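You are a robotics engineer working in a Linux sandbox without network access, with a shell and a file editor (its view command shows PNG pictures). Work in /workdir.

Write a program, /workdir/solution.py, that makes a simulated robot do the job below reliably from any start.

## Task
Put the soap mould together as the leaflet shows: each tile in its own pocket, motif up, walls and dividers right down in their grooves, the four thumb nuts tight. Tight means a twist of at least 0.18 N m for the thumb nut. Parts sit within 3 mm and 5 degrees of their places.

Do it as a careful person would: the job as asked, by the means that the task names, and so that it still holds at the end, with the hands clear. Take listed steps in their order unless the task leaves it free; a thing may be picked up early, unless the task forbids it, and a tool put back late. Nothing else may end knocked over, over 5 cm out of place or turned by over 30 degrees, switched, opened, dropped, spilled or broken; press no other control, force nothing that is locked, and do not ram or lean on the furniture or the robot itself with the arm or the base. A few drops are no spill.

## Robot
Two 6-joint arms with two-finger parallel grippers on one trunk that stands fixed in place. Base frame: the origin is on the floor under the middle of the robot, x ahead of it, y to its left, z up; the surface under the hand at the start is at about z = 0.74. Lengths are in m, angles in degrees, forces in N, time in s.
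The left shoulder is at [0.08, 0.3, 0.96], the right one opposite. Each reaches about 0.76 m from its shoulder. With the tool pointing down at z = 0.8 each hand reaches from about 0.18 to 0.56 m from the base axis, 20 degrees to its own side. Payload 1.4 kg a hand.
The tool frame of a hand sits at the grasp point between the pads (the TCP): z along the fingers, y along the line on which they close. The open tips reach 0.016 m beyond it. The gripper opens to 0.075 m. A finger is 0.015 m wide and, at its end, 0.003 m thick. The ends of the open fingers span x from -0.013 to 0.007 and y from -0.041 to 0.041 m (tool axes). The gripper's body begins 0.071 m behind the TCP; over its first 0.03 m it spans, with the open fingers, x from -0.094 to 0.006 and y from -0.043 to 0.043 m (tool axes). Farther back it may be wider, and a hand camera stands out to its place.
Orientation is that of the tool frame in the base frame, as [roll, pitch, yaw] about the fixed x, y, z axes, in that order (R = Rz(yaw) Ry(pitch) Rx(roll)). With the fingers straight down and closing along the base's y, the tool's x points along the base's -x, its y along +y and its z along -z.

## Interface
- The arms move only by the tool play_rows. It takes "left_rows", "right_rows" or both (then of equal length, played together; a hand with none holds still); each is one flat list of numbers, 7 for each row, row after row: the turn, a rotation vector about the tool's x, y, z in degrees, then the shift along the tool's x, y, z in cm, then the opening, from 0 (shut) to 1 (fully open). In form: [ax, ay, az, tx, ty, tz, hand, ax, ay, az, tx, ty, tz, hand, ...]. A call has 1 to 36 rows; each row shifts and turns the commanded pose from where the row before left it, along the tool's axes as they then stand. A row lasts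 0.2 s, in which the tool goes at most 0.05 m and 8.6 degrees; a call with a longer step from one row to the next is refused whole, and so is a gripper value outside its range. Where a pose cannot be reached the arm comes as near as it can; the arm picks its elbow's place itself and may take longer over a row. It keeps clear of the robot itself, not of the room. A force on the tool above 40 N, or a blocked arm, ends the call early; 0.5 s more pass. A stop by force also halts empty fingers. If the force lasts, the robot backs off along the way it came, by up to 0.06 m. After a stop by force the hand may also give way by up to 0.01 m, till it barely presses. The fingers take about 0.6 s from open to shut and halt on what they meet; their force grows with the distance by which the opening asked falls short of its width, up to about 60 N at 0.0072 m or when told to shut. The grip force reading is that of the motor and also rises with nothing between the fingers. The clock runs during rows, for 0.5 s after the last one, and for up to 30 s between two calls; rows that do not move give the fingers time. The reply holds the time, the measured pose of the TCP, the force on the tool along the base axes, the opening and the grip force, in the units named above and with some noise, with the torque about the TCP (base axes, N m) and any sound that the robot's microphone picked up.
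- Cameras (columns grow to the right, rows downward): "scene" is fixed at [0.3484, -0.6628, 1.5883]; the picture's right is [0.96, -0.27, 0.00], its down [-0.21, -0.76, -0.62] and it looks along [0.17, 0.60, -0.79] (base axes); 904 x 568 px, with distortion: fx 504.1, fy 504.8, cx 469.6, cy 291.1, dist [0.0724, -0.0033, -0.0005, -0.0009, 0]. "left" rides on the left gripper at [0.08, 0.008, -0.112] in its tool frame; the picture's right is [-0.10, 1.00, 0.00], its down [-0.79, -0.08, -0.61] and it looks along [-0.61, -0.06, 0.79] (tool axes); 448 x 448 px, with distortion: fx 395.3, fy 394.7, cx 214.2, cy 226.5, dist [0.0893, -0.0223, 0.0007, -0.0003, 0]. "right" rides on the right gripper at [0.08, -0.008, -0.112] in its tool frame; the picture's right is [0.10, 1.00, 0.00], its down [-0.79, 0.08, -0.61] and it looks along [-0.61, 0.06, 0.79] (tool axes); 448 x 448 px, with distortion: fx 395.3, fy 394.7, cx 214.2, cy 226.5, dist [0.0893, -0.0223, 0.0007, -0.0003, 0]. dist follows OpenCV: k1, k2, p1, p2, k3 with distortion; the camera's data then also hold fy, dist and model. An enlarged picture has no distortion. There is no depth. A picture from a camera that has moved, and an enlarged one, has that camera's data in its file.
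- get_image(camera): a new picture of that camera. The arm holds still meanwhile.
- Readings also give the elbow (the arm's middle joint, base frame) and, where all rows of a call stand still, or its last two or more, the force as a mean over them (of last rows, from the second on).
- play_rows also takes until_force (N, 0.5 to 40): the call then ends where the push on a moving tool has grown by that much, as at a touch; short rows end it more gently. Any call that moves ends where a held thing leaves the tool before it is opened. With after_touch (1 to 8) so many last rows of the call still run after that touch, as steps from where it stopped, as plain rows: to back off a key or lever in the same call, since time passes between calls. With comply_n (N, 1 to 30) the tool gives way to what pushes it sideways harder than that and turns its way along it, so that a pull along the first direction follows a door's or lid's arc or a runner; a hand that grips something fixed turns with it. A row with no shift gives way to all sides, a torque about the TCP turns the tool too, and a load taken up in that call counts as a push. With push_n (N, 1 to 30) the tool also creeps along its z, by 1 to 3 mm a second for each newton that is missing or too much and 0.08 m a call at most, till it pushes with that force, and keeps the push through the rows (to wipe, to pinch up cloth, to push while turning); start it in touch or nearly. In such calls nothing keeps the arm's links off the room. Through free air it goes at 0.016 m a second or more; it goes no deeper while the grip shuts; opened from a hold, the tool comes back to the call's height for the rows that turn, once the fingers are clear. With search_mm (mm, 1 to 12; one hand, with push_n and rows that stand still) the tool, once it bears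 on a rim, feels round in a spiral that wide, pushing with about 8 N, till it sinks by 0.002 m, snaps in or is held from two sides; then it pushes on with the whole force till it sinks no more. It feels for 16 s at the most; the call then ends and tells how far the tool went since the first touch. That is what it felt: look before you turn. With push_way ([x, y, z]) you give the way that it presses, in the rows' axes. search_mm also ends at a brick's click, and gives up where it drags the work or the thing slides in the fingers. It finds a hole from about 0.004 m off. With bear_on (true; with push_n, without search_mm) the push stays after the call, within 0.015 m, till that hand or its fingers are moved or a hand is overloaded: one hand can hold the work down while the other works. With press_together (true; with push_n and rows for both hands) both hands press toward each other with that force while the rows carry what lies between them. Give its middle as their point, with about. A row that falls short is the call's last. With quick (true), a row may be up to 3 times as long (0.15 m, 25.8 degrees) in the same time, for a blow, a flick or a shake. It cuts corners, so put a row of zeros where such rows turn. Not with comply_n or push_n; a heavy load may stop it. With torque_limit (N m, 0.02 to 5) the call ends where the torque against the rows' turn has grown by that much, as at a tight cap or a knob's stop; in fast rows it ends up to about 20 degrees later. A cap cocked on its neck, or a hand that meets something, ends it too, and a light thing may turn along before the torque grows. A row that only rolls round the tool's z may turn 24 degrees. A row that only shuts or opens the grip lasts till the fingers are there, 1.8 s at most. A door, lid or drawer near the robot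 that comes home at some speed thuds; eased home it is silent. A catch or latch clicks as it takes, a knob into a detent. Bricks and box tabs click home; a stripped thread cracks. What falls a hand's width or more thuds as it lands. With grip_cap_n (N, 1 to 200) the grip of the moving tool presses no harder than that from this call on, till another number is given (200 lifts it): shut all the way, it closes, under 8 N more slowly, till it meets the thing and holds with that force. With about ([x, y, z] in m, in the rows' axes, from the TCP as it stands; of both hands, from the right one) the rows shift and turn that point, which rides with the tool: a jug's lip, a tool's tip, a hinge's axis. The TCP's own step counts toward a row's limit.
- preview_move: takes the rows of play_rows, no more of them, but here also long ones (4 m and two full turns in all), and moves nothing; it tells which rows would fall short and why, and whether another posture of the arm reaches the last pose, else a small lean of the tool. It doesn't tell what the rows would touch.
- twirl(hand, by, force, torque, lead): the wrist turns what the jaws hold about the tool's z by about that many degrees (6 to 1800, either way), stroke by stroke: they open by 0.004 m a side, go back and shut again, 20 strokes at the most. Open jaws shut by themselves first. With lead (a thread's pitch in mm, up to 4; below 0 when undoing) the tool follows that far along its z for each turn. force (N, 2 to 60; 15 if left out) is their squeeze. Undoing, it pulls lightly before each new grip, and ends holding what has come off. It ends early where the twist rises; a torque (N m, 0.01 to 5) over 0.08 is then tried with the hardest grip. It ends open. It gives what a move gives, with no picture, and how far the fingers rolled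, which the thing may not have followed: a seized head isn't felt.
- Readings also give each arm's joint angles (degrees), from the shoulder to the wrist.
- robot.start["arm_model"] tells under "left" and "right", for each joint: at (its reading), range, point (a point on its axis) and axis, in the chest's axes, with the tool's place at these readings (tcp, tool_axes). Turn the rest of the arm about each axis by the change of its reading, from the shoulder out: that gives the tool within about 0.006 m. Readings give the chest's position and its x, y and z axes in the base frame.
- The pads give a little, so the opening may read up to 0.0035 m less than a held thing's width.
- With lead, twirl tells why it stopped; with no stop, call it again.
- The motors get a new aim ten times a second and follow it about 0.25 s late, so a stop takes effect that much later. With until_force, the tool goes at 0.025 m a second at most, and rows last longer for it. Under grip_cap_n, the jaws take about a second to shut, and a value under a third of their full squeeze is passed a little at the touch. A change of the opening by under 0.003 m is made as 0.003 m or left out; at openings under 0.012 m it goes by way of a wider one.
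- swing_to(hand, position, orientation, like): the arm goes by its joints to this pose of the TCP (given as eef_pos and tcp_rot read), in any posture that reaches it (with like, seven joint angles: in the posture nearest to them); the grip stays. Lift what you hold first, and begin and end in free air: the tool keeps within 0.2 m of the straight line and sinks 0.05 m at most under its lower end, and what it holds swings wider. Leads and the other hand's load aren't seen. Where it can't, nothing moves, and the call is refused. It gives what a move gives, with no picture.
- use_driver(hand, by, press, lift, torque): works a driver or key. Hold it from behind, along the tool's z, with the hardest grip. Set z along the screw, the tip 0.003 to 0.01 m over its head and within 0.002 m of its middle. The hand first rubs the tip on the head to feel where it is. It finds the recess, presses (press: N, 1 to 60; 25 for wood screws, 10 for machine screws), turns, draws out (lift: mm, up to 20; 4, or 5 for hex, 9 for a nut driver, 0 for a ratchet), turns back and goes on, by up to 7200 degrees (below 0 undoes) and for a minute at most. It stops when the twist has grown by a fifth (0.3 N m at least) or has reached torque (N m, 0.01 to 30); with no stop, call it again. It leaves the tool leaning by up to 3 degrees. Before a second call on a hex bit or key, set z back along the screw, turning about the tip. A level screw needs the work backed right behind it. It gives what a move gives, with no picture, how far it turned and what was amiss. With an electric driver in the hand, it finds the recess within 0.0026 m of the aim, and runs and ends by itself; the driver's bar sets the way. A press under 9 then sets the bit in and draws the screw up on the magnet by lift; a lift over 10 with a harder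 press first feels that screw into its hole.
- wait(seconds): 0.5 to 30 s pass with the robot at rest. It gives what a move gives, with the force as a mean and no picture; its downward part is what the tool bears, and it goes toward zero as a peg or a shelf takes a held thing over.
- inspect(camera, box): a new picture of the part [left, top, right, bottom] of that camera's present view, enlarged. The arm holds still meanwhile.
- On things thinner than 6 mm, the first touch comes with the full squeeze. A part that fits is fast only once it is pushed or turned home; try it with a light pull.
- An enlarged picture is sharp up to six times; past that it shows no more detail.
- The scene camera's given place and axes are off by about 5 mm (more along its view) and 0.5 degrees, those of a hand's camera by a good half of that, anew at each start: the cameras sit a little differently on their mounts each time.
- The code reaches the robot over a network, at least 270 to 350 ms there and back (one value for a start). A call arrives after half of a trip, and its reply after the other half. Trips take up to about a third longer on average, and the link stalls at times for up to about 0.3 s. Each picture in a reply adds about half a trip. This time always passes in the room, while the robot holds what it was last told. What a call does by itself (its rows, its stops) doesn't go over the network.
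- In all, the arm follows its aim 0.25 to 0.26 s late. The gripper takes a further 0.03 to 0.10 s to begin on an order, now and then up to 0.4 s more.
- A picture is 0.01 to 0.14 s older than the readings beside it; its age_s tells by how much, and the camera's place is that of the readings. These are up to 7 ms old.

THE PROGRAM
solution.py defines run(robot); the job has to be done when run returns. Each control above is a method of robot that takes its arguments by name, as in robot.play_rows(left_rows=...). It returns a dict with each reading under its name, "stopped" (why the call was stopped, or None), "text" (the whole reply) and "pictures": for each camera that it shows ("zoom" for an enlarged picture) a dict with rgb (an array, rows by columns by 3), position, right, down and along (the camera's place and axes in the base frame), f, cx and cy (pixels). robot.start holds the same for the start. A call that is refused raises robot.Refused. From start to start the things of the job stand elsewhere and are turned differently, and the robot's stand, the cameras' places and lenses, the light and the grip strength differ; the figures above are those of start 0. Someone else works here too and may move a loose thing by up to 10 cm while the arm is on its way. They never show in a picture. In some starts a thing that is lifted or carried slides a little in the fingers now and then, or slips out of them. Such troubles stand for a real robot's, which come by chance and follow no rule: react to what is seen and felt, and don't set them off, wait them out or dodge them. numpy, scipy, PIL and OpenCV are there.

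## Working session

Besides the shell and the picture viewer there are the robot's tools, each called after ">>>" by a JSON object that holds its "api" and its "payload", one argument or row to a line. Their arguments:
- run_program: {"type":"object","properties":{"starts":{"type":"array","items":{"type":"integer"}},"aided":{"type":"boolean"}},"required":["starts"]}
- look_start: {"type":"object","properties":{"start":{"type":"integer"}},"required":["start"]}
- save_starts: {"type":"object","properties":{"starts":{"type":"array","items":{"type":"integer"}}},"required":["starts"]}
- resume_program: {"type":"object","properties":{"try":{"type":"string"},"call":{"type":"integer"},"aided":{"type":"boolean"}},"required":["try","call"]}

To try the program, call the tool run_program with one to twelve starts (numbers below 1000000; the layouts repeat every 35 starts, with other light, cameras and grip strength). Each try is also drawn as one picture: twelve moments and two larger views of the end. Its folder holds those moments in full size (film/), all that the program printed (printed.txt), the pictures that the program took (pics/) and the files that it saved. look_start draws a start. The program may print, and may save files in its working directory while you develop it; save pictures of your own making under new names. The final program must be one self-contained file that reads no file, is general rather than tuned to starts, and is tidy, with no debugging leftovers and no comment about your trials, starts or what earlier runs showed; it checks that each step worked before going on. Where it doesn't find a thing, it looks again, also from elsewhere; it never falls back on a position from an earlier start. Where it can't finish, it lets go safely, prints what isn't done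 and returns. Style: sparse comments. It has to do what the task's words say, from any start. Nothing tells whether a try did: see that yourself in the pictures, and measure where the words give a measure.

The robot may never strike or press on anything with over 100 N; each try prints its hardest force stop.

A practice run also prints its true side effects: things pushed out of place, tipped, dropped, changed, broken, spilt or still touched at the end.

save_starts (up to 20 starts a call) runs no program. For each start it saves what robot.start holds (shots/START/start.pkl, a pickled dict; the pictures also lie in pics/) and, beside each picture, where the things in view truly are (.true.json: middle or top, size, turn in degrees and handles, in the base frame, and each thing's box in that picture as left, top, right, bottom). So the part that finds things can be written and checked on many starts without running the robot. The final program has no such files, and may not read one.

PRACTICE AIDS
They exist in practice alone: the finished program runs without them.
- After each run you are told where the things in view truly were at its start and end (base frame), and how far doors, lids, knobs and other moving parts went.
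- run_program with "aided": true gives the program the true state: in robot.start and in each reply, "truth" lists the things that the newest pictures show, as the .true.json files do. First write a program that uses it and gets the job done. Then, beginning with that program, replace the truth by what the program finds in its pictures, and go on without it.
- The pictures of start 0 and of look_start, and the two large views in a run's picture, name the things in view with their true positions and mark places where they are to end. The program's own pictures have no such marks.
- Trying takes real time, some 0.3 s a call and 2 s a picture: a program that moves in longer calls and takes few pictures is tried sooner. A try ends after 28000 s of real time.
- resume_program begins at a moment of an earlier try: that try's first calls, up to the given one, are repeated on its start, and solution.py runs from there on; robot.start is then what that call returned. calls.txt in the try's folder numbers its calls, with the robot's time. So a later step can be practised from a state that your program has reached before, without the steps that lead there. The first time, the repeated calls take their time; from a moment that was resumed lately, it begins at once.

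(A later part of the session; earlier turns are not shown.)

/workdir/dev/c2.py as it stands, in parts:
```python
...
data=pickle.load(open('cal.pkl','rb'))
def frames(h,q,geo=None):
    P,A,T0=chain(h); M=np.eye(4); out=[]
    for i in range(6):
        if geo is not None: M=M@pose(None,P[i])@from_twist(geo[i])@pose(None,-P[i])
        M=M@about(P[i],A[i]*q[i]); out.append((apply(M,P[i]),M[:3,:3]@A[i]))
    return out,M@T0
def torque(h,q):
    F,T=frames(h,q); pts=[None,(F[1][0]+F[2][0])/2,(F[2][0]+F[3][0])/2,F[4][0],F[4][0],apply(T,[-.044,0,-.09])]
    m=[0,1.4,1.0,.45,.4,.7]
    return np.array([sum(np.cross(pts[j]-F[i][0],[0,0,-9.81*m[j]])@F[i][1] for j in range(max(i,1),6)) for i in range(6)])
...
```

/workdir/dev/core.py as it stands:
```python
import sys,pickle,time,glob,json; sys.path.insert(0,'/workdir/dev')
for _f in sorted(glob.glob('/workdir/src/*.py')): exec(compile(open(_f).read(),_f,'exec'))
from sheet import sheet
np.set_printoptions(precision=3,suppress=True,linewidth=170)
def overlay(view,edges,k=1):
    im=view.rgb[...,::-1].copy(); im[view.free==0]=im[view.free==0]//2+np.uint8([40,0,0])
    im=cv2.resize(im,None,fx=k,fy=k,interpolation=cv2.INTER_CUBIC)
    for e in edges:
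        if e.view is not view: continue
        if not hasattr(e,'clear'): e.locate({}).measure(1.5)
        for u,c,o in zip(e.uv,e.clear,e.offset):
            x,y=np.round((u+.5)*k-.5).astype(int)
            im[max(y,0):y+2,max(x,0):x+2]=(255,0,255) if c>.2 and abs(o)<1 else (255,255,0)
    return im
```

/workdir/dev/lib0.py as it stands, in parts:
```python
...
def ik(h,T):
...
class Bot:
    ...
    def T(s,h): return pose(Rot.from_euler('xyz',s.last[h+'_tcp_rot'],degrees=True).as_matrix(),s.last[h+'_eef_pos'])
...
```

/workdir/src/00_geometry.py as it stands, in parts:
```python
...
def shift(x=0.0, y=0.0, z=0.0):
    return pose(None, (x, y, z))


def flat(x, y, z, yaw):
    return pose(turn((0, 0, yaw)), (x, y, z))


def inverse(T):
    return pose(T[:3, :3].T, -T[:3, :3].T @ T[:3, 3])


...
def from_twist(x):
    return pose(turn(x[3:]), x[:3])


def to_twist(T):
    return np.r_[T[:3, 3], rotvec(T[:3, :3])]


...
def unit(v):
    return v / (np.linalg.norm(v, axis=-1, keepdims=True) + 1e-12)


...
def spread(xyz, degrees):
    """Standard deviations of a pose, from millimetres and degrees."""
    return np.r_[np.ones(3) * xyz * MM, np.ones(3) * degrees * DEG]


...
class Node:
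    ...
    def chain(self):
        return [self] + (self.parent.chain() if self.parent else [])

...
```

```bash
cd /workdir/dev; cat > c4.py <<'EOF'
exec(open('c2.py').read().split('for (run,h),D')[0])
sd=spread(.5,.12)
for (run,h),D in data.items():
    for k,d in enumerate(D):
        d['q']=ik(h,d['T']); d['tau']=torque(h,d['q']); d['dir']=np.sign(d['q']-D[k-1]['q'])*(k>0)
    D=[d for d in D if d['s'][0]>.7]
    print('==',run,h)
    P,A,T0=chain(h)
    for use in ('w','wj','wq','wp'):
        def errs(x,ret=False):
            o,m,b,w=x[:6]*3*DEG,x[6:12]*spread(3,.3),x[12:15]*[.002,.002,.01],x[15:18]*.01;out=[]
            for d in D:
                q=d['q']; T=shift(*w)@frames(h,q+o)[1]
                if 'j' in use: T=frames(h,q+o+x[18:24]*.02*np.sin(q)+x[24:30]*.02*np.cos(q)+x[30:36]*.003*d['tau'])[1]; T=shift(*w)@T
                if 'q' in use: T[:3,3]+=x[18:27].reshape(3,3)@(d['T'][:3,3]-[.4,0,.95])*.02
                if 'p' in use:
                    F=frames(h,q)[0]; e=np.cross(F[1][1],UP); u=unit(F[4][0]-F[3][0])
                    T[:3,3]+=np.array([e,F[1][1],u,np.cross(u,F[1][1]),unit(F[2][0]-F[1][0]),unit(F[3][0]-F[2][0]),d['T'][:3,2],np.cross(d['T'][:3,2],F[4][1]),F[4][1]]).T@x[18:27]*.01
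                C=d['B']@flat(b[0],b[1],0,b[2])@inverse(d['B'])@d['cam']
                e=to_twist(inverse(T)@C@inverse(d['mount']@from_twist(m)))
                out.append(np.r_[T[:3,:3]@e[:3],T[:3,:3]@e[3:]])
            return np.array(out)
        o=least_squares(lambda y:np.r_[(errs(y)/sd).ravel(),y],np.zeros(36),max_nfev=5);x=o.x
        print(use,'rms',(errs(x).std(0)*[1e3,1e3,1e3,57,57,57]).round(2),'off',(x[:6]*3).round(1),'mount',(x[6:9]*3).round(1),'w',(x[15:18]*10).round(1),(x[18:27]*10).round(1) if 'p' in use else '')
        if use=='w' and run.endswith('11') and h=='left':
            for d,e in zip(D,errs(x)): print('   ',(d['q']/DEG).round(0),(e*[1e3,1e3,1e3,57,57,57]).round(1),((d['cam']@inverse(d['mount'])-d['T'])[:3,3]*1e3).round(0))
EOF
python3 c4.py
```

```text
== 007_start0 left
w rms [0.77 0.69 0.89 0.11 0.11 0.15] off [-0.5 -0.2  1.1  2.6  0.7  0.1] mount [-2.4  1.5  2.4] w [12.5 -4.8 -6.7] 
wj rms [0.7  0.67 0.73 0.11 0.11 0.14] off [-0.9 -1.1  1.   2.3  1.6  0.2] mount [-2.5  0.   4.8] w [11.2 -2.9 -2.9] 
wq rms [0.68 0.66 0.46 0.11 0.11 0.15] off [-0.5  0.2  0.4  2.8  0.7 -0. ] mount [-2.9  1.4  2.9] w [10.5 -3.9 -6.2] 
wp rms [0.7  0.63 0.52 0.11 0.12 0.15] off [-0.6  0.   0.9  2.6  0.8 -0.1] mount [-2.4  2.6  1.2] w [11.1 -2.1 -4.9] [-0.8  0.7 -1.3  0.4 -0.5  1.6  3.6  3.3  0.4]
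== 007_start0 right
w rms [0.47 0.7  1.13 0.09 0.14 0.1 ] off [ 0.3  0.2 -0.   1.9  2.6 -2. ] mount [-3.5  3.5 -4.3] w [ 5.6  6.3 -8.6] 
wj rms [0.48 0.63 1.01 0.08 0.13 0.09] off [-0.1  1.3  2.   1.6  3.7 -2. ] mount [-3.4  3.4 -4.4] w [  6.3   6.7 -10.4] 
wq rms [0.42 0.58 0.5  0.09 0.14 0.1 ] off [ 0.2  0.7 -0.1  1.4  2.6 -2.1] mount [-3.2  3.3 -4.2] w [ 3.8  5.5 -5. ] 
wp rms [0.42 0.57 0.71 0.1  0.13 0.1 ] off [ 0.1  0.3 -0.2  1.9  2.6 -2.2] mount [-3.6  0.3 -0.1] w [ 7.   5.8 -7.8] [-3.  -0.8  1.9  1.5  0.2 -1.2 -6.   4.  -1.5]
== 007_start11 left
w rms [2.51 1.5  0.96 0.13 0.22 0.22] off [-0.4  1.3 -1.7  6.4  0.3 -0.4] mount [-0.5 -0.3  7.1] w [14.1  0.7 -5.7] 
    [ 46.  54.  45.  77. 107.  13.] [-1.  -1.4  1.  -0.2  0.1 -0. ] [ 6. 16. -9.]
    [ 54.  31.  85.  47. 112.  16.] [ 1.   0.6 -0.6  0.  -0.1 -0.3] [ 12.  17. -13.]
    [ 33.  49.  45.  78.  83. -29.] [-1.7  0.8  0.   0.1  0.1  0.2] [ -2.  12. -11.]
    [ 27.  42.  49.  81.  79. -51.] [-1.1 -0.9  0.2  0.1 -0.1  0.1] [ -4.   8. -11.]
    [ 36.  21.  75.  69.  95. -43.] [ 1.4 -2.4 -0.5 -0.2 -0.3 -0.2] [  3.   9. -14.]
    [ 59.  15.  97.  51. 108.   7.] [ 0.7  1.6 -1.7  0.1  0.  -0.3] [ 12.  17. -13.]
    [ 37.  11. 103.  44.  87.  24.] [ 0.6  1.8 -0.7  0.1 -0.1 -0.2] [  8.  14. -14.]
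    [ 54.  31.  70.  70. 102.  65.] [ 0.3 -0.9 -0.5  0.  -0.  -0.3] [ 11.  19. -13.]
    [ 25.  42.  55.  75.  71. -81.] [ 0.1  0.1  1.5  0.  -0.2  0.1] [ -5.   8. -12.]
    [45. 36. 56. 78. 87. 80.] [ 2.2 -0.5  0.2  0.   0.  -0.1] [ 10.  19. -15.]
    [ 53.  44.  53.  82. 109.  43.] [ 2.5 -2.2 -0.2 -0.2 -0.3  0.1] [13. 18. -9.]
    [29. 57. 39. 77. 80. -9.] [-5.4  2.6  0.3  0.1  0.4  0.4] [ -5.  13. -11.]
    [ 34.  53.  48.  69.  80. -38.] [-2.   2.3  0.   0.1  0.3  0.2] [ -3.  14. -13.]
    [ 41.  39.  73.  59.  93. 110.] [ 1.8 -0.5  0.9 -0.2 -0.  -0. ] [  7.  20. -16.]
    [40. 46. 52. 74. 86. 54.] [ 1.1  0.8  0.8  0.1 -0.1  0. ] [  7.  18. -13.]
    [ 46.  28.  66.  79. 100.  -0.] [ 3.1 -1.4  0.3 -0.  -0.   0.1] [ 9. 13. -9.]
    [33. 59. 30. 81. 77. 80.] [-6.5  1.  -0.5 -0.3  0.4  0.4] [ -3.  17. -18.]
    [44. 40. 51. 83. 96. 20.] [ 3.8 -2.5  0.1 -0.2 -0.5 -0. ] [ 10.  14. -10.]
    [32. 45. 62. 62. 74. 92.] [ 0.4 -0.5  1.7 -0.   0.1 -0.2] [  5.  15. -17.]
    [ 56.  15. 102.  43. 104.  69.] [-1.1  1.4 -2.5  0.   0.1 -0.4] [ 12.  20. -18.]
wj rms [1.66 1.08 0.76 0.17 0.19 0.25] off [ 0.7 -2.5  1.3  1.6 -0.2 -0.3] mount [-0.7  0.2  6.3] w [13.3  1.5 -3. ] 
wq rms [1.82 0.71 0.62 0.13 0.2  0.22] off [-0.1  1.4 -3.3  7.8  0.3 -0.2] mount [ 0.6  4.3 -0.8] w [ 16.9   0.2 -20. ] 
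wp rms [1.52 0.95 0.65 0.13 0.2  0.22] off [ 0.   3.2 -3.7  6.4  0.3 -0.1] mount [-0.7  1.3  3.9] w [ 23.9  -5.8 -23.2] [  6.8   5.1 -24.3  -5.6  -7.7  -4.2  -4.1   2.7  -5.6]
== 007_start11 right
w rms [0.51 0.6  0.96 0.11 0.16 0.12] off [ 0.  -0.   0.2 -2.4  0.8 -0.9] mount [ 1.2 -0.3  0.4] w [-9.9  2.4 -4.1] 
wj rms [0.53 0.56 0.88 0.09 0.15 0.11] off [ 0.6  0.1  1.4 -2.7  1.8 -0.9] mount [ 1.2 -0.2  0.1] w [-9.3  2.9 -4.7] 
wq rms [0.43 0.53 0.49 0.12 0.15 0.12] off [-0.1  1.  -0.3 -2.8  0.8 -1. ] mount [ 1.4 -0.5 -0.2] w [-12.9   0.5  -0.5] 
wp rms [0.47 0.52 0.49 0.11 0.16 0.12] off [-0.1  0.1  0.3 -2.6  0.9 -1. ] mount [ 1.1  0.2 -0.4] w [-6.7  3.1 -1. ] [-8.3 -1.1  5.1  2.3 -0.4  0.2 -2.   3.4 -2.3]
```

```bash
cd /workdir && ls && wc -l src/* dev/*.py
```

```text
dev
pics
runs
shots
solution.py
src
start0
  109 src/00_geometry.py
  156 src/10_shapes.py
  238 src/20_vision.py
    5 dev/build.py
   21 dev/c1.py
   37 dev/c2.py
   25 dev/c3.py
   26 dev/c4.py
   14 dev/core.py
   31 dev/e1.py
   32 dev/e2.py
   44 dev/e3.py
   13 dev/e4.py
   22 dev/g1.py
   50 dev/g2.py
   57 dev/g3.py
   85 dev/geofit.py
   26 dev/k0.py
   29 dev/layouts.py
   89 dev/lib0.py
   13 dev/sheet.py
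    9 dev/show.py
 1131 total
```

```bash
cd /workdir && cat src/00_geometry.py src/10_shapes.py src/20_vision.py
```

```text
"""Assembles the soap mould with two soft arms, guided by edge models fitted to the cameras' pictures."""
import itertools

import cv2
import numpy as np

MM = 0.001
DEG = np.pi / 180
TABLE = 0.74
UP = np.array([0.0, 0.0, 1.0])
RNG = np.random.default_rng(0)


# ---------------------------------------------------------------- poses

def turn(vector):
    return cv2.Rodrigues(np.asarray(vector, float))[0]


def rotvec(R):
    w = np.array([R[2, 1] - R[1, 2], R[0, 2] - R[2, 0], R[1, 0] - R[0, 1]]) / 2
    sine, cosine = np.linalg.norm(w), (np.trace(R) - 1) / 2
    if sine > 1e-6:
        return w / sine * np.arctan2(sine, cosine)
    return w if cosine > 0 else cv2.Rodrigues(np.ascontiguousarray(R))[0].ravel()


def pose(R=None, p=(0, 0, 0)):
    T = np.eye(4)
    if R is not None:
        T[:3, :3] = R
    T[:3, 3] = p
    return T


def shift(x=0.0, y=0.0, z=0.0):
    return pose(None, (x, y, z))


def flat(x, y, z, yaw):
    return pose(turn((0, 0, yaw)), (x, y, z))


def inverse(T):
    return pose(T[:3, :3].T, -T[:3, :3].T @ T[:3, 3])


def apply(T, points):
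    return np.asarray(points, float) @ T[:3, :3].T + T[:3, 3]


def from_twist(x):
    return pose(turn(x[3:]), x[:3])


def to_twist(T):
    return np.r_[T[:3, 3], rotvec(T[:3, :3])]


def about(point, vector):
    R = turn(vector)
    return pose(R, point - R @ point)


def yaw_of(T):
    return np.arctan2(T[1, 0], T[0, 0])


def wrap(angle, period=2 * np.pi):
    return (angle + period / 2) % period - period / 2


def unit(v):
    return v / (np.linalg.norm(v, axis=-1, keepdims=True) + 1e-12)


def gap(A, B):
    D = inverse(A) @ B
    return np.linalg.norm(D[:3, 3]), np.linalg.norm(rotvec(D[:3, :3]))


def spread(xyz, degrees):
    """Standard deviations of a pose, from millimetres and degrees."""
    return np.r_[np.ones(3) * xyz * MM, np.ones(3) * degrees * DEG]


def on_table(xy, degrees):
    return spread((xy, xy, 0), (0, 0, degrees))


class Node:
    """A frame whose pose is given relative to a parent frame."""

    def __init__(self, T, parent=None):
        self.T, self.parent = T, parent

    @property
    def world(self):
        return self.T if self.parent is None else self.parent.world @ self.T

    def chain(self):
        return [self] + (self.parent.chain() if self.parent else [])

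    def attach(self, parent):
        W = self.world
        self.parent = parent
        self.T = W if parent is None else inverse(parent.world) @ W


# ---------------------------------------------------------------- the parts' shapes (given in mm)

class Shape:
    """Boxes for hiding and collisions, and points along the edges for finding the part in pictures."""

    def __init__(self, size, boxes):
        self.size = np.array(size) * MM
        self.boxes = np.array(boxes, float).reshape(-1, 3, 2) * MM
        self.points = np.zeros((0, 18))
        self.rods = []

    def add(self, p, tangent, n1, n2, w1, w2, weight, margin, step=0.5):
        rank = (np.arange(len(p)) - len(p) // 2) * 0.618034 % 1
        columns = (p * MM, tangent, n1, n2, w1 * MM, w2 * MM, weight, np.c_[margin] * MM, rank[:, None], step * MM)
        rows = np.hstack([np.broadcast_to(c, (len(p), np.shape(c)[-1] if np.ndim(c) else 1)) for c in columns])
        self.points = np.vstack([self.points, rows])

    def edge(self, a, b, n1, n2, w1, w2, weight=1.0):
        a, b = np.array(a, float), np.array(b, float)
        length = np.linalg.norm(b - a)
        step = 0.5 if length < 60 else 1.0
        s = np.arange(step / 2, length, step)
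        self.add(a + s[:, None] * unit(b - a), unit(b - a), n1, n2, w1, w2, weight, np.minimum(s, length - s), step)

    def prism(self, outline, low, high, axes=np.eye(3), hollow=False, lower=0.6):
        """The outline runs anticlockwise round a solid; a hollow is cut down from a face at height high."""
        outline = np.array(outline, float)[::-1 if hollow else 1]
        sides = np.roll(outline, -1, 0) - outline
        lengths = np.linalg.norm(sides, axis=1)
        normals = unit(np.c_[sides[:, 1], -sides[:, 0], 0 * lengths]) @ axes
        width, up = np.ptp(outline, axis=0).min(), axes[2]
        for i, a in enumerate(outline):
            b = a + sides[i]
            at = lambda c, h: np.r_[c, h] @ axes
            self.edge(at(a, high), at(b, high), up, normals[i], width, high - low)
            self.edge(at(a, low), at(b, low), up if hollow else -up, normals[i], width, high - low, lower)
            if np.cross(normals[i - 1], normals[i]) @ np.cross(axes[0], axes[1]) > 0:
                self.edge(at(a, low), at(a, high), normals[i - 1], normals[i], lengths[i - 1], lengths[i], 0.8)
        return self

    def ring(self, x, y, z, radius, side=0, weight=1.0):
        a = np.arange(0, 2 * np.pi, 0.4 / radius)
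        out = np.c_[np.cos(a), np.sin(a), 0 * a]
        self.add((x, y, z) + radius * out, np.cross(UP, out), UP, out * side if side else UP, 99, 99, weight, 99 + a, 0.4)
        return self

    def rod(self, x, y, radius, low, high):
        self.rods.append(np.array([x, y, radius, low, high]) * MM)
        return self

    def samples(self, eye):
        rows = [self.points]
        for x, y, radius, low, high in self.rods:
            z = np.arange(low, high, 0.5 * MM)
            away = np.array([x, y, 0]) - eye * (1, 1, 0)
            for side in unit(np.cross(UP, away)) * [[1], [-1]]:
                row = np.tile(np.r_[(x, y, 0) + radius * side, UP, side, side, 1, 1, 0.7, 1, 0, 0.5 * MM], (len(z), 1))
                row[:, 2], row[:, 16] = z, np.arange(len(z)) * 0.618034 % 1
                rows.append(row)
        return np.vstack(rows)


def rectangle(width, depth, x=0.0, y=0.0):
    return [(x + i * width / 2, y + j * depth / 2) for i, j in ((-1, -1), (1, -1), (1, 1), (-1, 1))]


def notched(length, low, high, notches):
    """A rectangle's outline with notches (middle, width, depth) in its upper side, and the rectangles that fill it."""
    outline, fill, right = [(-length / 2, low), (length / 2, low), (length / 2, high)], [], length / 2
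    for middle, width, depth in sorted(notches, reverse=True):
        a, b = middle + width / 2, middle - width / 2
        outline += [(a, high), (a, high - depth), (b, high - depth), (b, high)]
        fill += [(a, right, low, high), (b, a, low, high - depth)]
        right = b
    return outline + [(-length / 2, high)], fill + [(-length / 2, right, low, high)]


def block(x, y, z):
    return Shape((x, y, z), [(-x / 2, x / 2, -y / 2, y / 2, 0, z)]).prism(rectangle(x, y), 0, z)


def wall(length, thickness, grooves):
    outline, fill = notched(length, -thickness / 2, thickness / 2, grooves)
    return Shape((length, thickness, 50), [f + (0, 50) for f in fill]).prism(outline, 0, 50)


def divider(length, slots, from_above):
    outline, fill = notched(length, 0 if from_above else -50, 50 if from_above else 0, [(s, 6.4, 25) for s in slots])
    boxes = [(a, b, -2.5, 2.5) + ((c, d) if from_above else (-d, -c)) for a, b, c, d in fill]
    axes = np.array([[1, 0, 0], [0, 0, 1 if from_above else -1], [0, 1, 0]], float)
    return Shape((length, 5, 50), boxes).prism(outline, -2.5, 2.5, axes, lower=1.0)


PLATE, POCKET_DEPTH, STUD_TOP = 16, 4, 91
STUDS = [(x, y) for y in (83.5, -83.5) for x in (-104, 104)]
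POCKETS = {'pink': (-57, 38.5), 'yellow': (0, 38.5), 'teal': (57, 38.5),
           'purple': (-57, -38.5), 'orange': (0, -38.5), 'blue': (57, -38.5)}


def base_shape():
    floor = PLATE - POCKET_DEPTH
    boxes = [(-130, 130, -100, 100, 0, floor)]
    boxes += [(a, b, -100, 100, floor, PLATE) for a, b in ((-130, -82.8), (-31.2, -25.8), (25.8, 31.2), (82.8, 130))]
    boxes += [(-130, 130, a, b, floor, PLATE) for a, b in ((-100, -74.3), (-2.7, 2.7), (74.3, 100))]
    boxes += [(x - 2.5, x + 2.5, y - 2.5, y + 2.5, PLATE, STUD_TOP - 1) for x, y in STUDS]
    shape = Shape((260, 200, PLATE), boxes).prism(rectangle(260, 200), 0, PLATE, lower=0.4)
    for x, y in POCKETS.values():
        shape.prism(rectangle(51.6, 71.6, x, y), floor, PLATE, hollow=True, lower=0.3)
    for x, y in STUDS:
        shape.rod(x, y, 2.9, PLATE + 2, STUD_TOP - 1.5).ring(x, y, STUD_TOP, 2.0, weight=0.4)
    for a, b in (((-45, -100), (-45, -93.8)), ((-45, -93.8), (45, -93.8)), ((45, -93.8), (45, -100))):
        shape.edge((*a, PLATE), (*b, PLATE), UP, UP, 99, 99)
    return shape


def rack_shape():
    outline, fill = notched(110, 0, 20, [(y, 6.4, 14) for y in (-40, 0, 40)])
    axes = np.array([[0, 1, 0], [0, 0, 1], [1, 0, 0]], float)
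    return Shape((120, 110, 20), [(-60, 60) + f for f in fill]).prism(outline, -60, 60, axes, lower=1.0)


def nut_shape():
    shape = Shape((24, 24, 15), [(-11, 11, -5, 5, 0, 15), (-5, 5, -11, 11, 0, 15), (-8.5, 8.5, -8.5, 8.5, 0, 15)])
    return shape.ring(0, 0, 15, 12, side=1).ring(0, 0, 15, 3.2).rod(0, 0, 12.3, 6, 14)


SHAPES = {
    'base': base_shape(),
    'tile': block(50, 70, 14),
    'long wall': wall(244, 18, [(-89, 13.2, 5), (-28.5, 6.2, 4), (28.5, 6.2, 4), (89, 13.2, 5)])
    .ring(-104, 0, 50, 3.5).ring(104, 0, 50, 3.5),
    'end wall': wall(157, 12, [(0, 6.2, 4)]),
    'long divider': divider(172, (-28.5, 28.5), True),
    'cross divider': divider(155, (0,), False),
    'bar': block(196, 34, 10).ring(-83.5, 0, 10, 4.1).ring(83.5, 0, 10, 4.1),
    'nut': nut_shape(),
    'rack': rack_shape(),
}


class Thing(Node):
    def __init__(self, kind, T, name=None):
        super().__init__(T)
        self.kind, self.name, self.shape = kind, name or kind, SHAPES[kind]


def blocked(eye, points, boxes):
    """Which of the sight lines from the eye to the points pass through a box."""
    way = points - eye
    way = np.where(abs(way) < 1e-9, 1e-9, way)
    t = (boxes[None] - eye[None, None, :, None]) / way[:, None, :, None]
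    enter = np.minimum(t[..., 0], t[..., 1]).max(2)
    leave = np.maximum(t[..., 0], t[..., 1]).min(2)
    return ((enter < leave) & (enter < 1) & (leave > 0)).any(1)


# ---------------------------------------------------------------- fitting shapes to pictures

# Sections of a finger: height, back and front along the tool's x, and thickness, in mm.
FINGER = np.array([(16, -5, 6, 1.8), (8, -13, 6, 4.2), (0, -22, 6, 6.2), (-5, -27, 6, 7.5), (-20, -45, 6, 14),
                   (-36, -66, 6, 22), (-45, -96, 6, 28), (-58, -96, 6, 28)]) * MM
RAIL = np.array([(-96, 6), (-56, 56), (-82, -54)]) * MM
DIRECTIONS = 12


def corners(box):
    return np.array(list(itertools.product(*box)))


class View:
    """A picture, the frame of the camera that took it, and what hides the scene in it."""

    def __init__(self, picture, camera, screens=()):
        self.rgb, self.camera, self.screens = picture['rgb'], camera, list(screens)
        self.f = np.array([picture['f'], picture.get('fy', picture['f'])])
        self.centre = np.array([picture['cx'], picture['cy']])
        self.dist = picture.get('dist')
        self.size = np.array(self.rgb.shape[1::-1])
        self.free = np.ones(self.rgb.shape[:2], np.uint8)
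        tone = cv2.GaussianBlur(100 * np.log(self.rgb + np.float32(60)), (0, 0), 0.8)
        self.gx, self.gy = (cv2.Sobel(tone, cv2.CV_32F, *d, scale=0.125) for d in ((1, 0), (0, 1)))
        self.maps = {}

    def pixels(self, X):
        x = X[..., :2] / np.maximum(X[..., 2:], 1e-3)
        if self.dist is not None:
            k1, k2, p1, p2 = self.dist[:4]
            r = np.minimum((x * x).sum(-1, keepdims=True), 2.0)
            x = x * (1 + k1 * r + k2 * r * r + 2 * x @ np.array([[p2], [p1]])) + r * (p2, p1)
        return x * self.f + self.centre

    def project(self, points):
        return self.pixels(apply(inverse(self.camera.world), points))

    def inside(self, uv, border=3):
        within = ((uv > border) & (uv < self.size - 1 - border)).all(-1)
        i = np.clip(np.round(uv), 0, self.size - 1).astype(int)
        return within & (self.free[i[..., 1], i[..., 0]] > 0)

    def mask_gripper(self, opening, margin=1.2 * MM):
        hulls = [corners([(-0.096, 0.006), (-0.06, 0.06), (-0.082, -0.056)])]
        for side in (1, -1):
            rings = [[(x, side * (opening / 2 + y), z) for x in (back, front) for y in (0, thick)]
                     for z, back, front, thick in FINGER]
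            hulls += [np.array(a + b) for a, b in zip(rings, rings[1:])]
        for hull in hulls:
            uv = self.pixels(apply(inverse(self.camera.T), hull))
            cv2.fillConvexPoly(self.free, cv2.convexHull(np.clip(uv, -9999, 9999).astype(np.int32)), 0)
        size = 2 * int(margin / 0.14 * self.f[0]) + 3
        self.free = cv2.erode(self.free, np.ones((size, size), np.uint8))

    def edge_maps(self, blur):
        """How much of an edge there is near each pixel, for each direction, less the local average."""
        if not self.maps:
            xx, yy, xy = ((a * b).sum(2) for a, b in ((self.gx, self.gx), (self.gy, self.gy), (self.gx, self.gy)))
            strength = np.sqrt(xx + yy)
            bins = (np.arctan2(2 * xy, xx - yy) / 2 / np.pi * DIRECTIONS).astype(np.float32)
            ridge = np.clip(strength - cv2.blur(strength, (7, 7)), 0, None)
            ridge *= self.free / (ridge + 1.5)
            self.maps[0] = [ridge * np.clip(1.4 - abs(wrap(bins - k, DIRECTIONS)), 0, 1) for k in range(DIRECTIONS)]
        if blur not in self.maps:
            layers = [cv2.GaussianBlur(m, (0, 0), blur) - cv2.blur(m, (25, 25)) for m in self.maps[0]]
            self.maps[blur] = np.pad(np.array(layers) * np.hypot(blur, 0.8), ((0, 0), (1, 1), (1, 1)))
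        return self.maps[blur]


class Edges:
    """The points on some things' edges that a view should show."""

    def __init__(self, view, things, others, spacing):
        self.view = view
        eye, to_camera = view.camera.world[:3, 3], inverse(view.camera.world)
        solids = [(inverse(t.world), t.shape.boxes) for t in {*things, *others}] + view.screens
        rows, owner = [np.zeros((0, 7))], []
        for k, thing in enumerate(things):
            W = thing.world
            local_eye = apply(inverse(W), eye)
            S = thing.shape.samples(local_eye)
            X = apply(to_camera @ W, S[:, :3])
            sight = unit(local_eye - S[:, :3])
            scale = view.f[0] / np.maximum(X[:, 2], 1e-3)
            across = np.cross(S[:, 3:6], sight)
            along = np.linalg.norm(across, axis=1) * scale
            facing = np.c_[(S[:, 6:9] * sight).sum(1), (S[:, 9:12] * sight).sum(1)]
            keep = (X[:, 2] > 0.03) & (S[:, 16] < S[:, 17] * along / spacing) & (S[:, 15] * along > 1.2)
            keep &= (facing.max(1) > -0.1) & view.inside(view.pixels(X))
            S, facing, scale = S[keep], facing[keep], scale[keep]
            narrow = ((facing > 0) & (facing * S[:, 12:14] * scale[:, None] < 3) & (S[:, 12:14] < 0.09)).any(1)
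            probe = apply(W, S[:, :3] + 0.25 * MM * (S[:, 6:9] + S[:, 9:12]))
            seen = probe[:, 2] > TABLE - 0.02
            for to_local, boxes in solids:
                local, origin = apply(to_local, probe), apply(to_local, eye)
                hull = np.c_[boxes[:, :, 0].min(0), boxes[:, :, 1].max(0)]
                near = np.flatnonzero(seen & blocked(origin, local, hull[None]))
                seen[near[blocked(origin, local[near], boxes)]] = False
            weight = S[:, 14] * np.where(narrow, 0.25, 1)
            rows.append(np.c_[S[:, :6], weight][seen])
            owner += [k] * int(seen.sum())
        rows = np.vstack(rows)
        self.things, self.owner = things, np.array(owner, int)
        self.local, self.tangent, self.weight = rows[:, :3], rows[:, 3:6], rows[:, 6]

    def locate(self, priors):
        """Their pixels, their normals in the picture, and how the pixels move with the free frames."""
        view, C = self.view, self.view.camera.world
        W = np.array([t.world for t in self.things])[self.owner]
        X = np.einsum('nij,nj->ni', W[:, :3, :3], self.local) + W[:, :3, 3]
        Xc = apply(inverse(C), X)
        self.uv = view.pixels(Xc)
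        lens = np.zeros((len(X), 2, 3))
        lens[:, 0, 0] = lens[:, 1, 1] = 1
        lens[:, :, 2] = -Xc[:, :2] / Xc[:, 2:]
        lens = (lens * (view.f[0] / Xc[:, 2, None, None])) @ C[:3, :3].T
        t = unit(np.einsum('nij,njk,nk->ni', lens, W[:, :3, :3], self.tangent))
        self.normal = np.c_[-t[:, 1], t[:, 0]]
        blocks = []
        for node, root in priors.items():
            sign = np.array([node in t.chain() for t in self.things])[self.owner] - 1.0 * (node in view.camera.chain())
            N = node.world
            motion = np.concatenate([lens, np.cross((X - N[:3, 3])[:, None], lens)], 2)
            blocks.append(sign[:, None, None] * (motion @ (np.kron(np.eye(2), N[:3, :3]) @ root)))
        self.jacobian = np.concatenate(blocks, 2) if blocks else np.zeros((len(X), 2, 0))
        return self

    def score(self, steps, blur):
        maps = self.view.edge_maps(blur)
        pick = slice(None, None, 1 + len(self.uv) * len(steps) // 1500000)
        layer = np.round(np.arctan2(self.normal[pick, 1], self.normal[pick, 0]) / np.pi * DIRECTIONS).astype(int)
        J, steps = self.jacobian[pick].astype(np.float32), steps.astype(np.float32)
        u, v = (np.clip(self.uv[pick, i, None].astype(np.float32) + 1.5 + J[:, i] @ steps.T, 0, self.view.size[i] + 1)
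                .astype(np.int32) for i in (0, 1))
        return self.weight[pick] @ maps[layer[:, None] % DIRECTIONS, v, u] * pick.step

    def measure(self, reach):
        """The offset of the picture's edge from each point along its normal, and how clear that edge is."""
        s = np.arange(-reach - 1, reach + 1.1, 0.5)
        grid = (self.uv[:, None] + self.normal[:, None] * s[:, None]).astype(np.float32)
        gx, gy = (cv2.remap(g, grid[..., 0], grid[..., 1], cv2.INTER_CUBIC) for g in (self.view.gx, self.view.gy))
        nx, ny = self.normal.T[:, :, None, None]
        across, along = (np.linalg.norm(g, axis=2) for g in (gx * nx + gy * ny, gy * nx - gx * ny))
        a, b, c = across[:, :-2], across[:, 1:-1], across[:, 2:]
        clear = np.clip(b - 1.5 * along[:, 1:-1] - 0.5 * across.min(1, keepdims=True), 0, None)
        clear = clear / (clear + 2.5) * ((b >= a) & (b > c))
        i = np.arange(len(b)), (clear * np.exp(-0.5 * (s[1:-1] / reach) ** 2 * 2)).argmax(1)
        self.offset = s[1:-1][i[1]] + 0.25 * np.clip((a[i] - c[i]) / np.minimum(a[i] - 2 * b[i] + c[i], -1e-6), -2, 2)
        self.clear = clear[i] * self.view.inside(self.uv + self.normal * self.offset[:, None], 2)
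        return self


class Fit:
    """Moves the frames in priors (frame: spread, or a root of its covariance) so that the things match the views."""

    def __init__(self, views, things, priors, others=(), spacing=5.0):
        self.views, self.things, self.others, self.spacing = views, list(things), list(others), spacing
        self.priors = {n: np.diag(p)[:, p > 0] if p.ndim == 1 else p for n, p in priors.items()}
        ends = np.cumsum([0] + [p.shape[1] for p in self.priors.values()])
        self.slices = {n: slice(a, b) for n, a, b in zip(self.priors, ends, ends[1:])}
        self.start = {n: n.T.copy() for n in self.priors}
        self.x = np.zeros(ends[-1])
        self.covariance = np.eye(len(self.x))
        self.edges = []

    def put(self, x):
        self.x = x
        for node, root in self.priors.items():
            node.T = self.start[node] @ from_twist(root @ x[self.slices[node]])

    def undo(self):
        self.put(0 * self.x)

    def collect(self, things=None):
        edges = [Edges(view, things or self.things, self.things + self.others, self.spacing) for view in self.views]
        self.edges = [e for e in edges if len(e.owner)]

    def search(self, nodes=None, things=None, count=4000):
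        """Tries poses from all over the prior, and closes in on the best of them."""
        self.collect(things)
        if not self.edges:
            return self
        free = np.zeros(len(self.x), bool)
        for node in nodes or self.priors:
            free[self.slices[node]] = True
        J = np.vstack([e.locate(self.priors).jacobian.reshape(-1, len(free)) for e in self.edges])[:, free]
        power, axes = np.linalg.eigh(2 * J.T @ J / len(J))
        reach = np.sqrt(np.maximum(power, 1e-9))
        tries = RNG.normal(size=(count, free.sum())) * 1.2 @ axes.T - self.x[free]
        tries[0] = 0
        for blur, keep in ((4.0, 60), (4.0, 40), (2.0, 25), (2.0, 15), (1.0, 8), (1.0, 1))[2 * (reach.max() < 5):]:
            steps = np.zeros((len(tries), len(free)))
            steps[:, free] = tries
            value = sum(e.score(steps, blur) for e in self.edges) - 0.5 * ((self.x + steps) ** 2).sum(1)
            best, open_ = [], np.ones(len(tries), bool)
            while open_.any() and len(best) < keep:
                best.append(tries[np.where(open_, value, -np.inf).argmax()])
                open_ &= np.linalg.norm((tries - best[-1]) @ axes * reach, axis=1) > 0.5 * blur
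            jitter = RNG.normal(size=(len(best), 1500 // len(best), free.sum())) * np.minimum(0.45 * blur / reach, 0.6)
            jitter[:, 0] = 0
            tries = (np.array(best)[:, None] + jitter @ axes.T).reshape(-1, free.sum())
        x = self.x.copy()
        x[free] += best[0]
        self.put(x)
        return self

    def refine(self, reaches=(3.0, 2.0, 1.5)):
        self.collect()
        for reach in reaches if self.edges else ():
            J = np.vstack([np.einsum('ni,nik->nk', e.locate(self.priors).normal, e.jacobian) for e in self.edges])
            offset = np.concatenate([e.measure(reach).offset for e in self.edges])
            trust = np.concatenate([e.weight * e.clear for e in self.edges]) / 0.6 ** 2
            step = np.zeros(len(self.x))
            for _ in range(4):
                w = trust / (1 + ((offset - J @ step) / (0.35 * reach)) ** 2) ** 2
                H = J.T @ (J * w[:, None]) + np.eye(len(step))
                step = np.linalg.solve(H, J.T @ (w * offset) - self.x)
            self.covariance = np.linalg.inv(H)
            self.put(self.x + step)
        for e in self.edges:
            e.locate({}).measure(1.5)
        return self

    def support(self, thing=None):
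        """The share of the expected edge points that the pictures bear out, and their number."""
        found = total = 0.0
        for e in self.edges:
            w = e.weight * np.array([thing in (None, t) for t in e.things])[e.owner]
            found += w @ (np.minimum(e.clear / 0.4, 1) * np.exp(-0.5 * (e.offset / 0.8) ** 2))
            total += w.sum()
        return found / max(total, 1e-9), total

    def error(self, node):
        root, s = self.priors[node], self.slices[node]
        return root @ self.covariance[s, s] @ root.T
```

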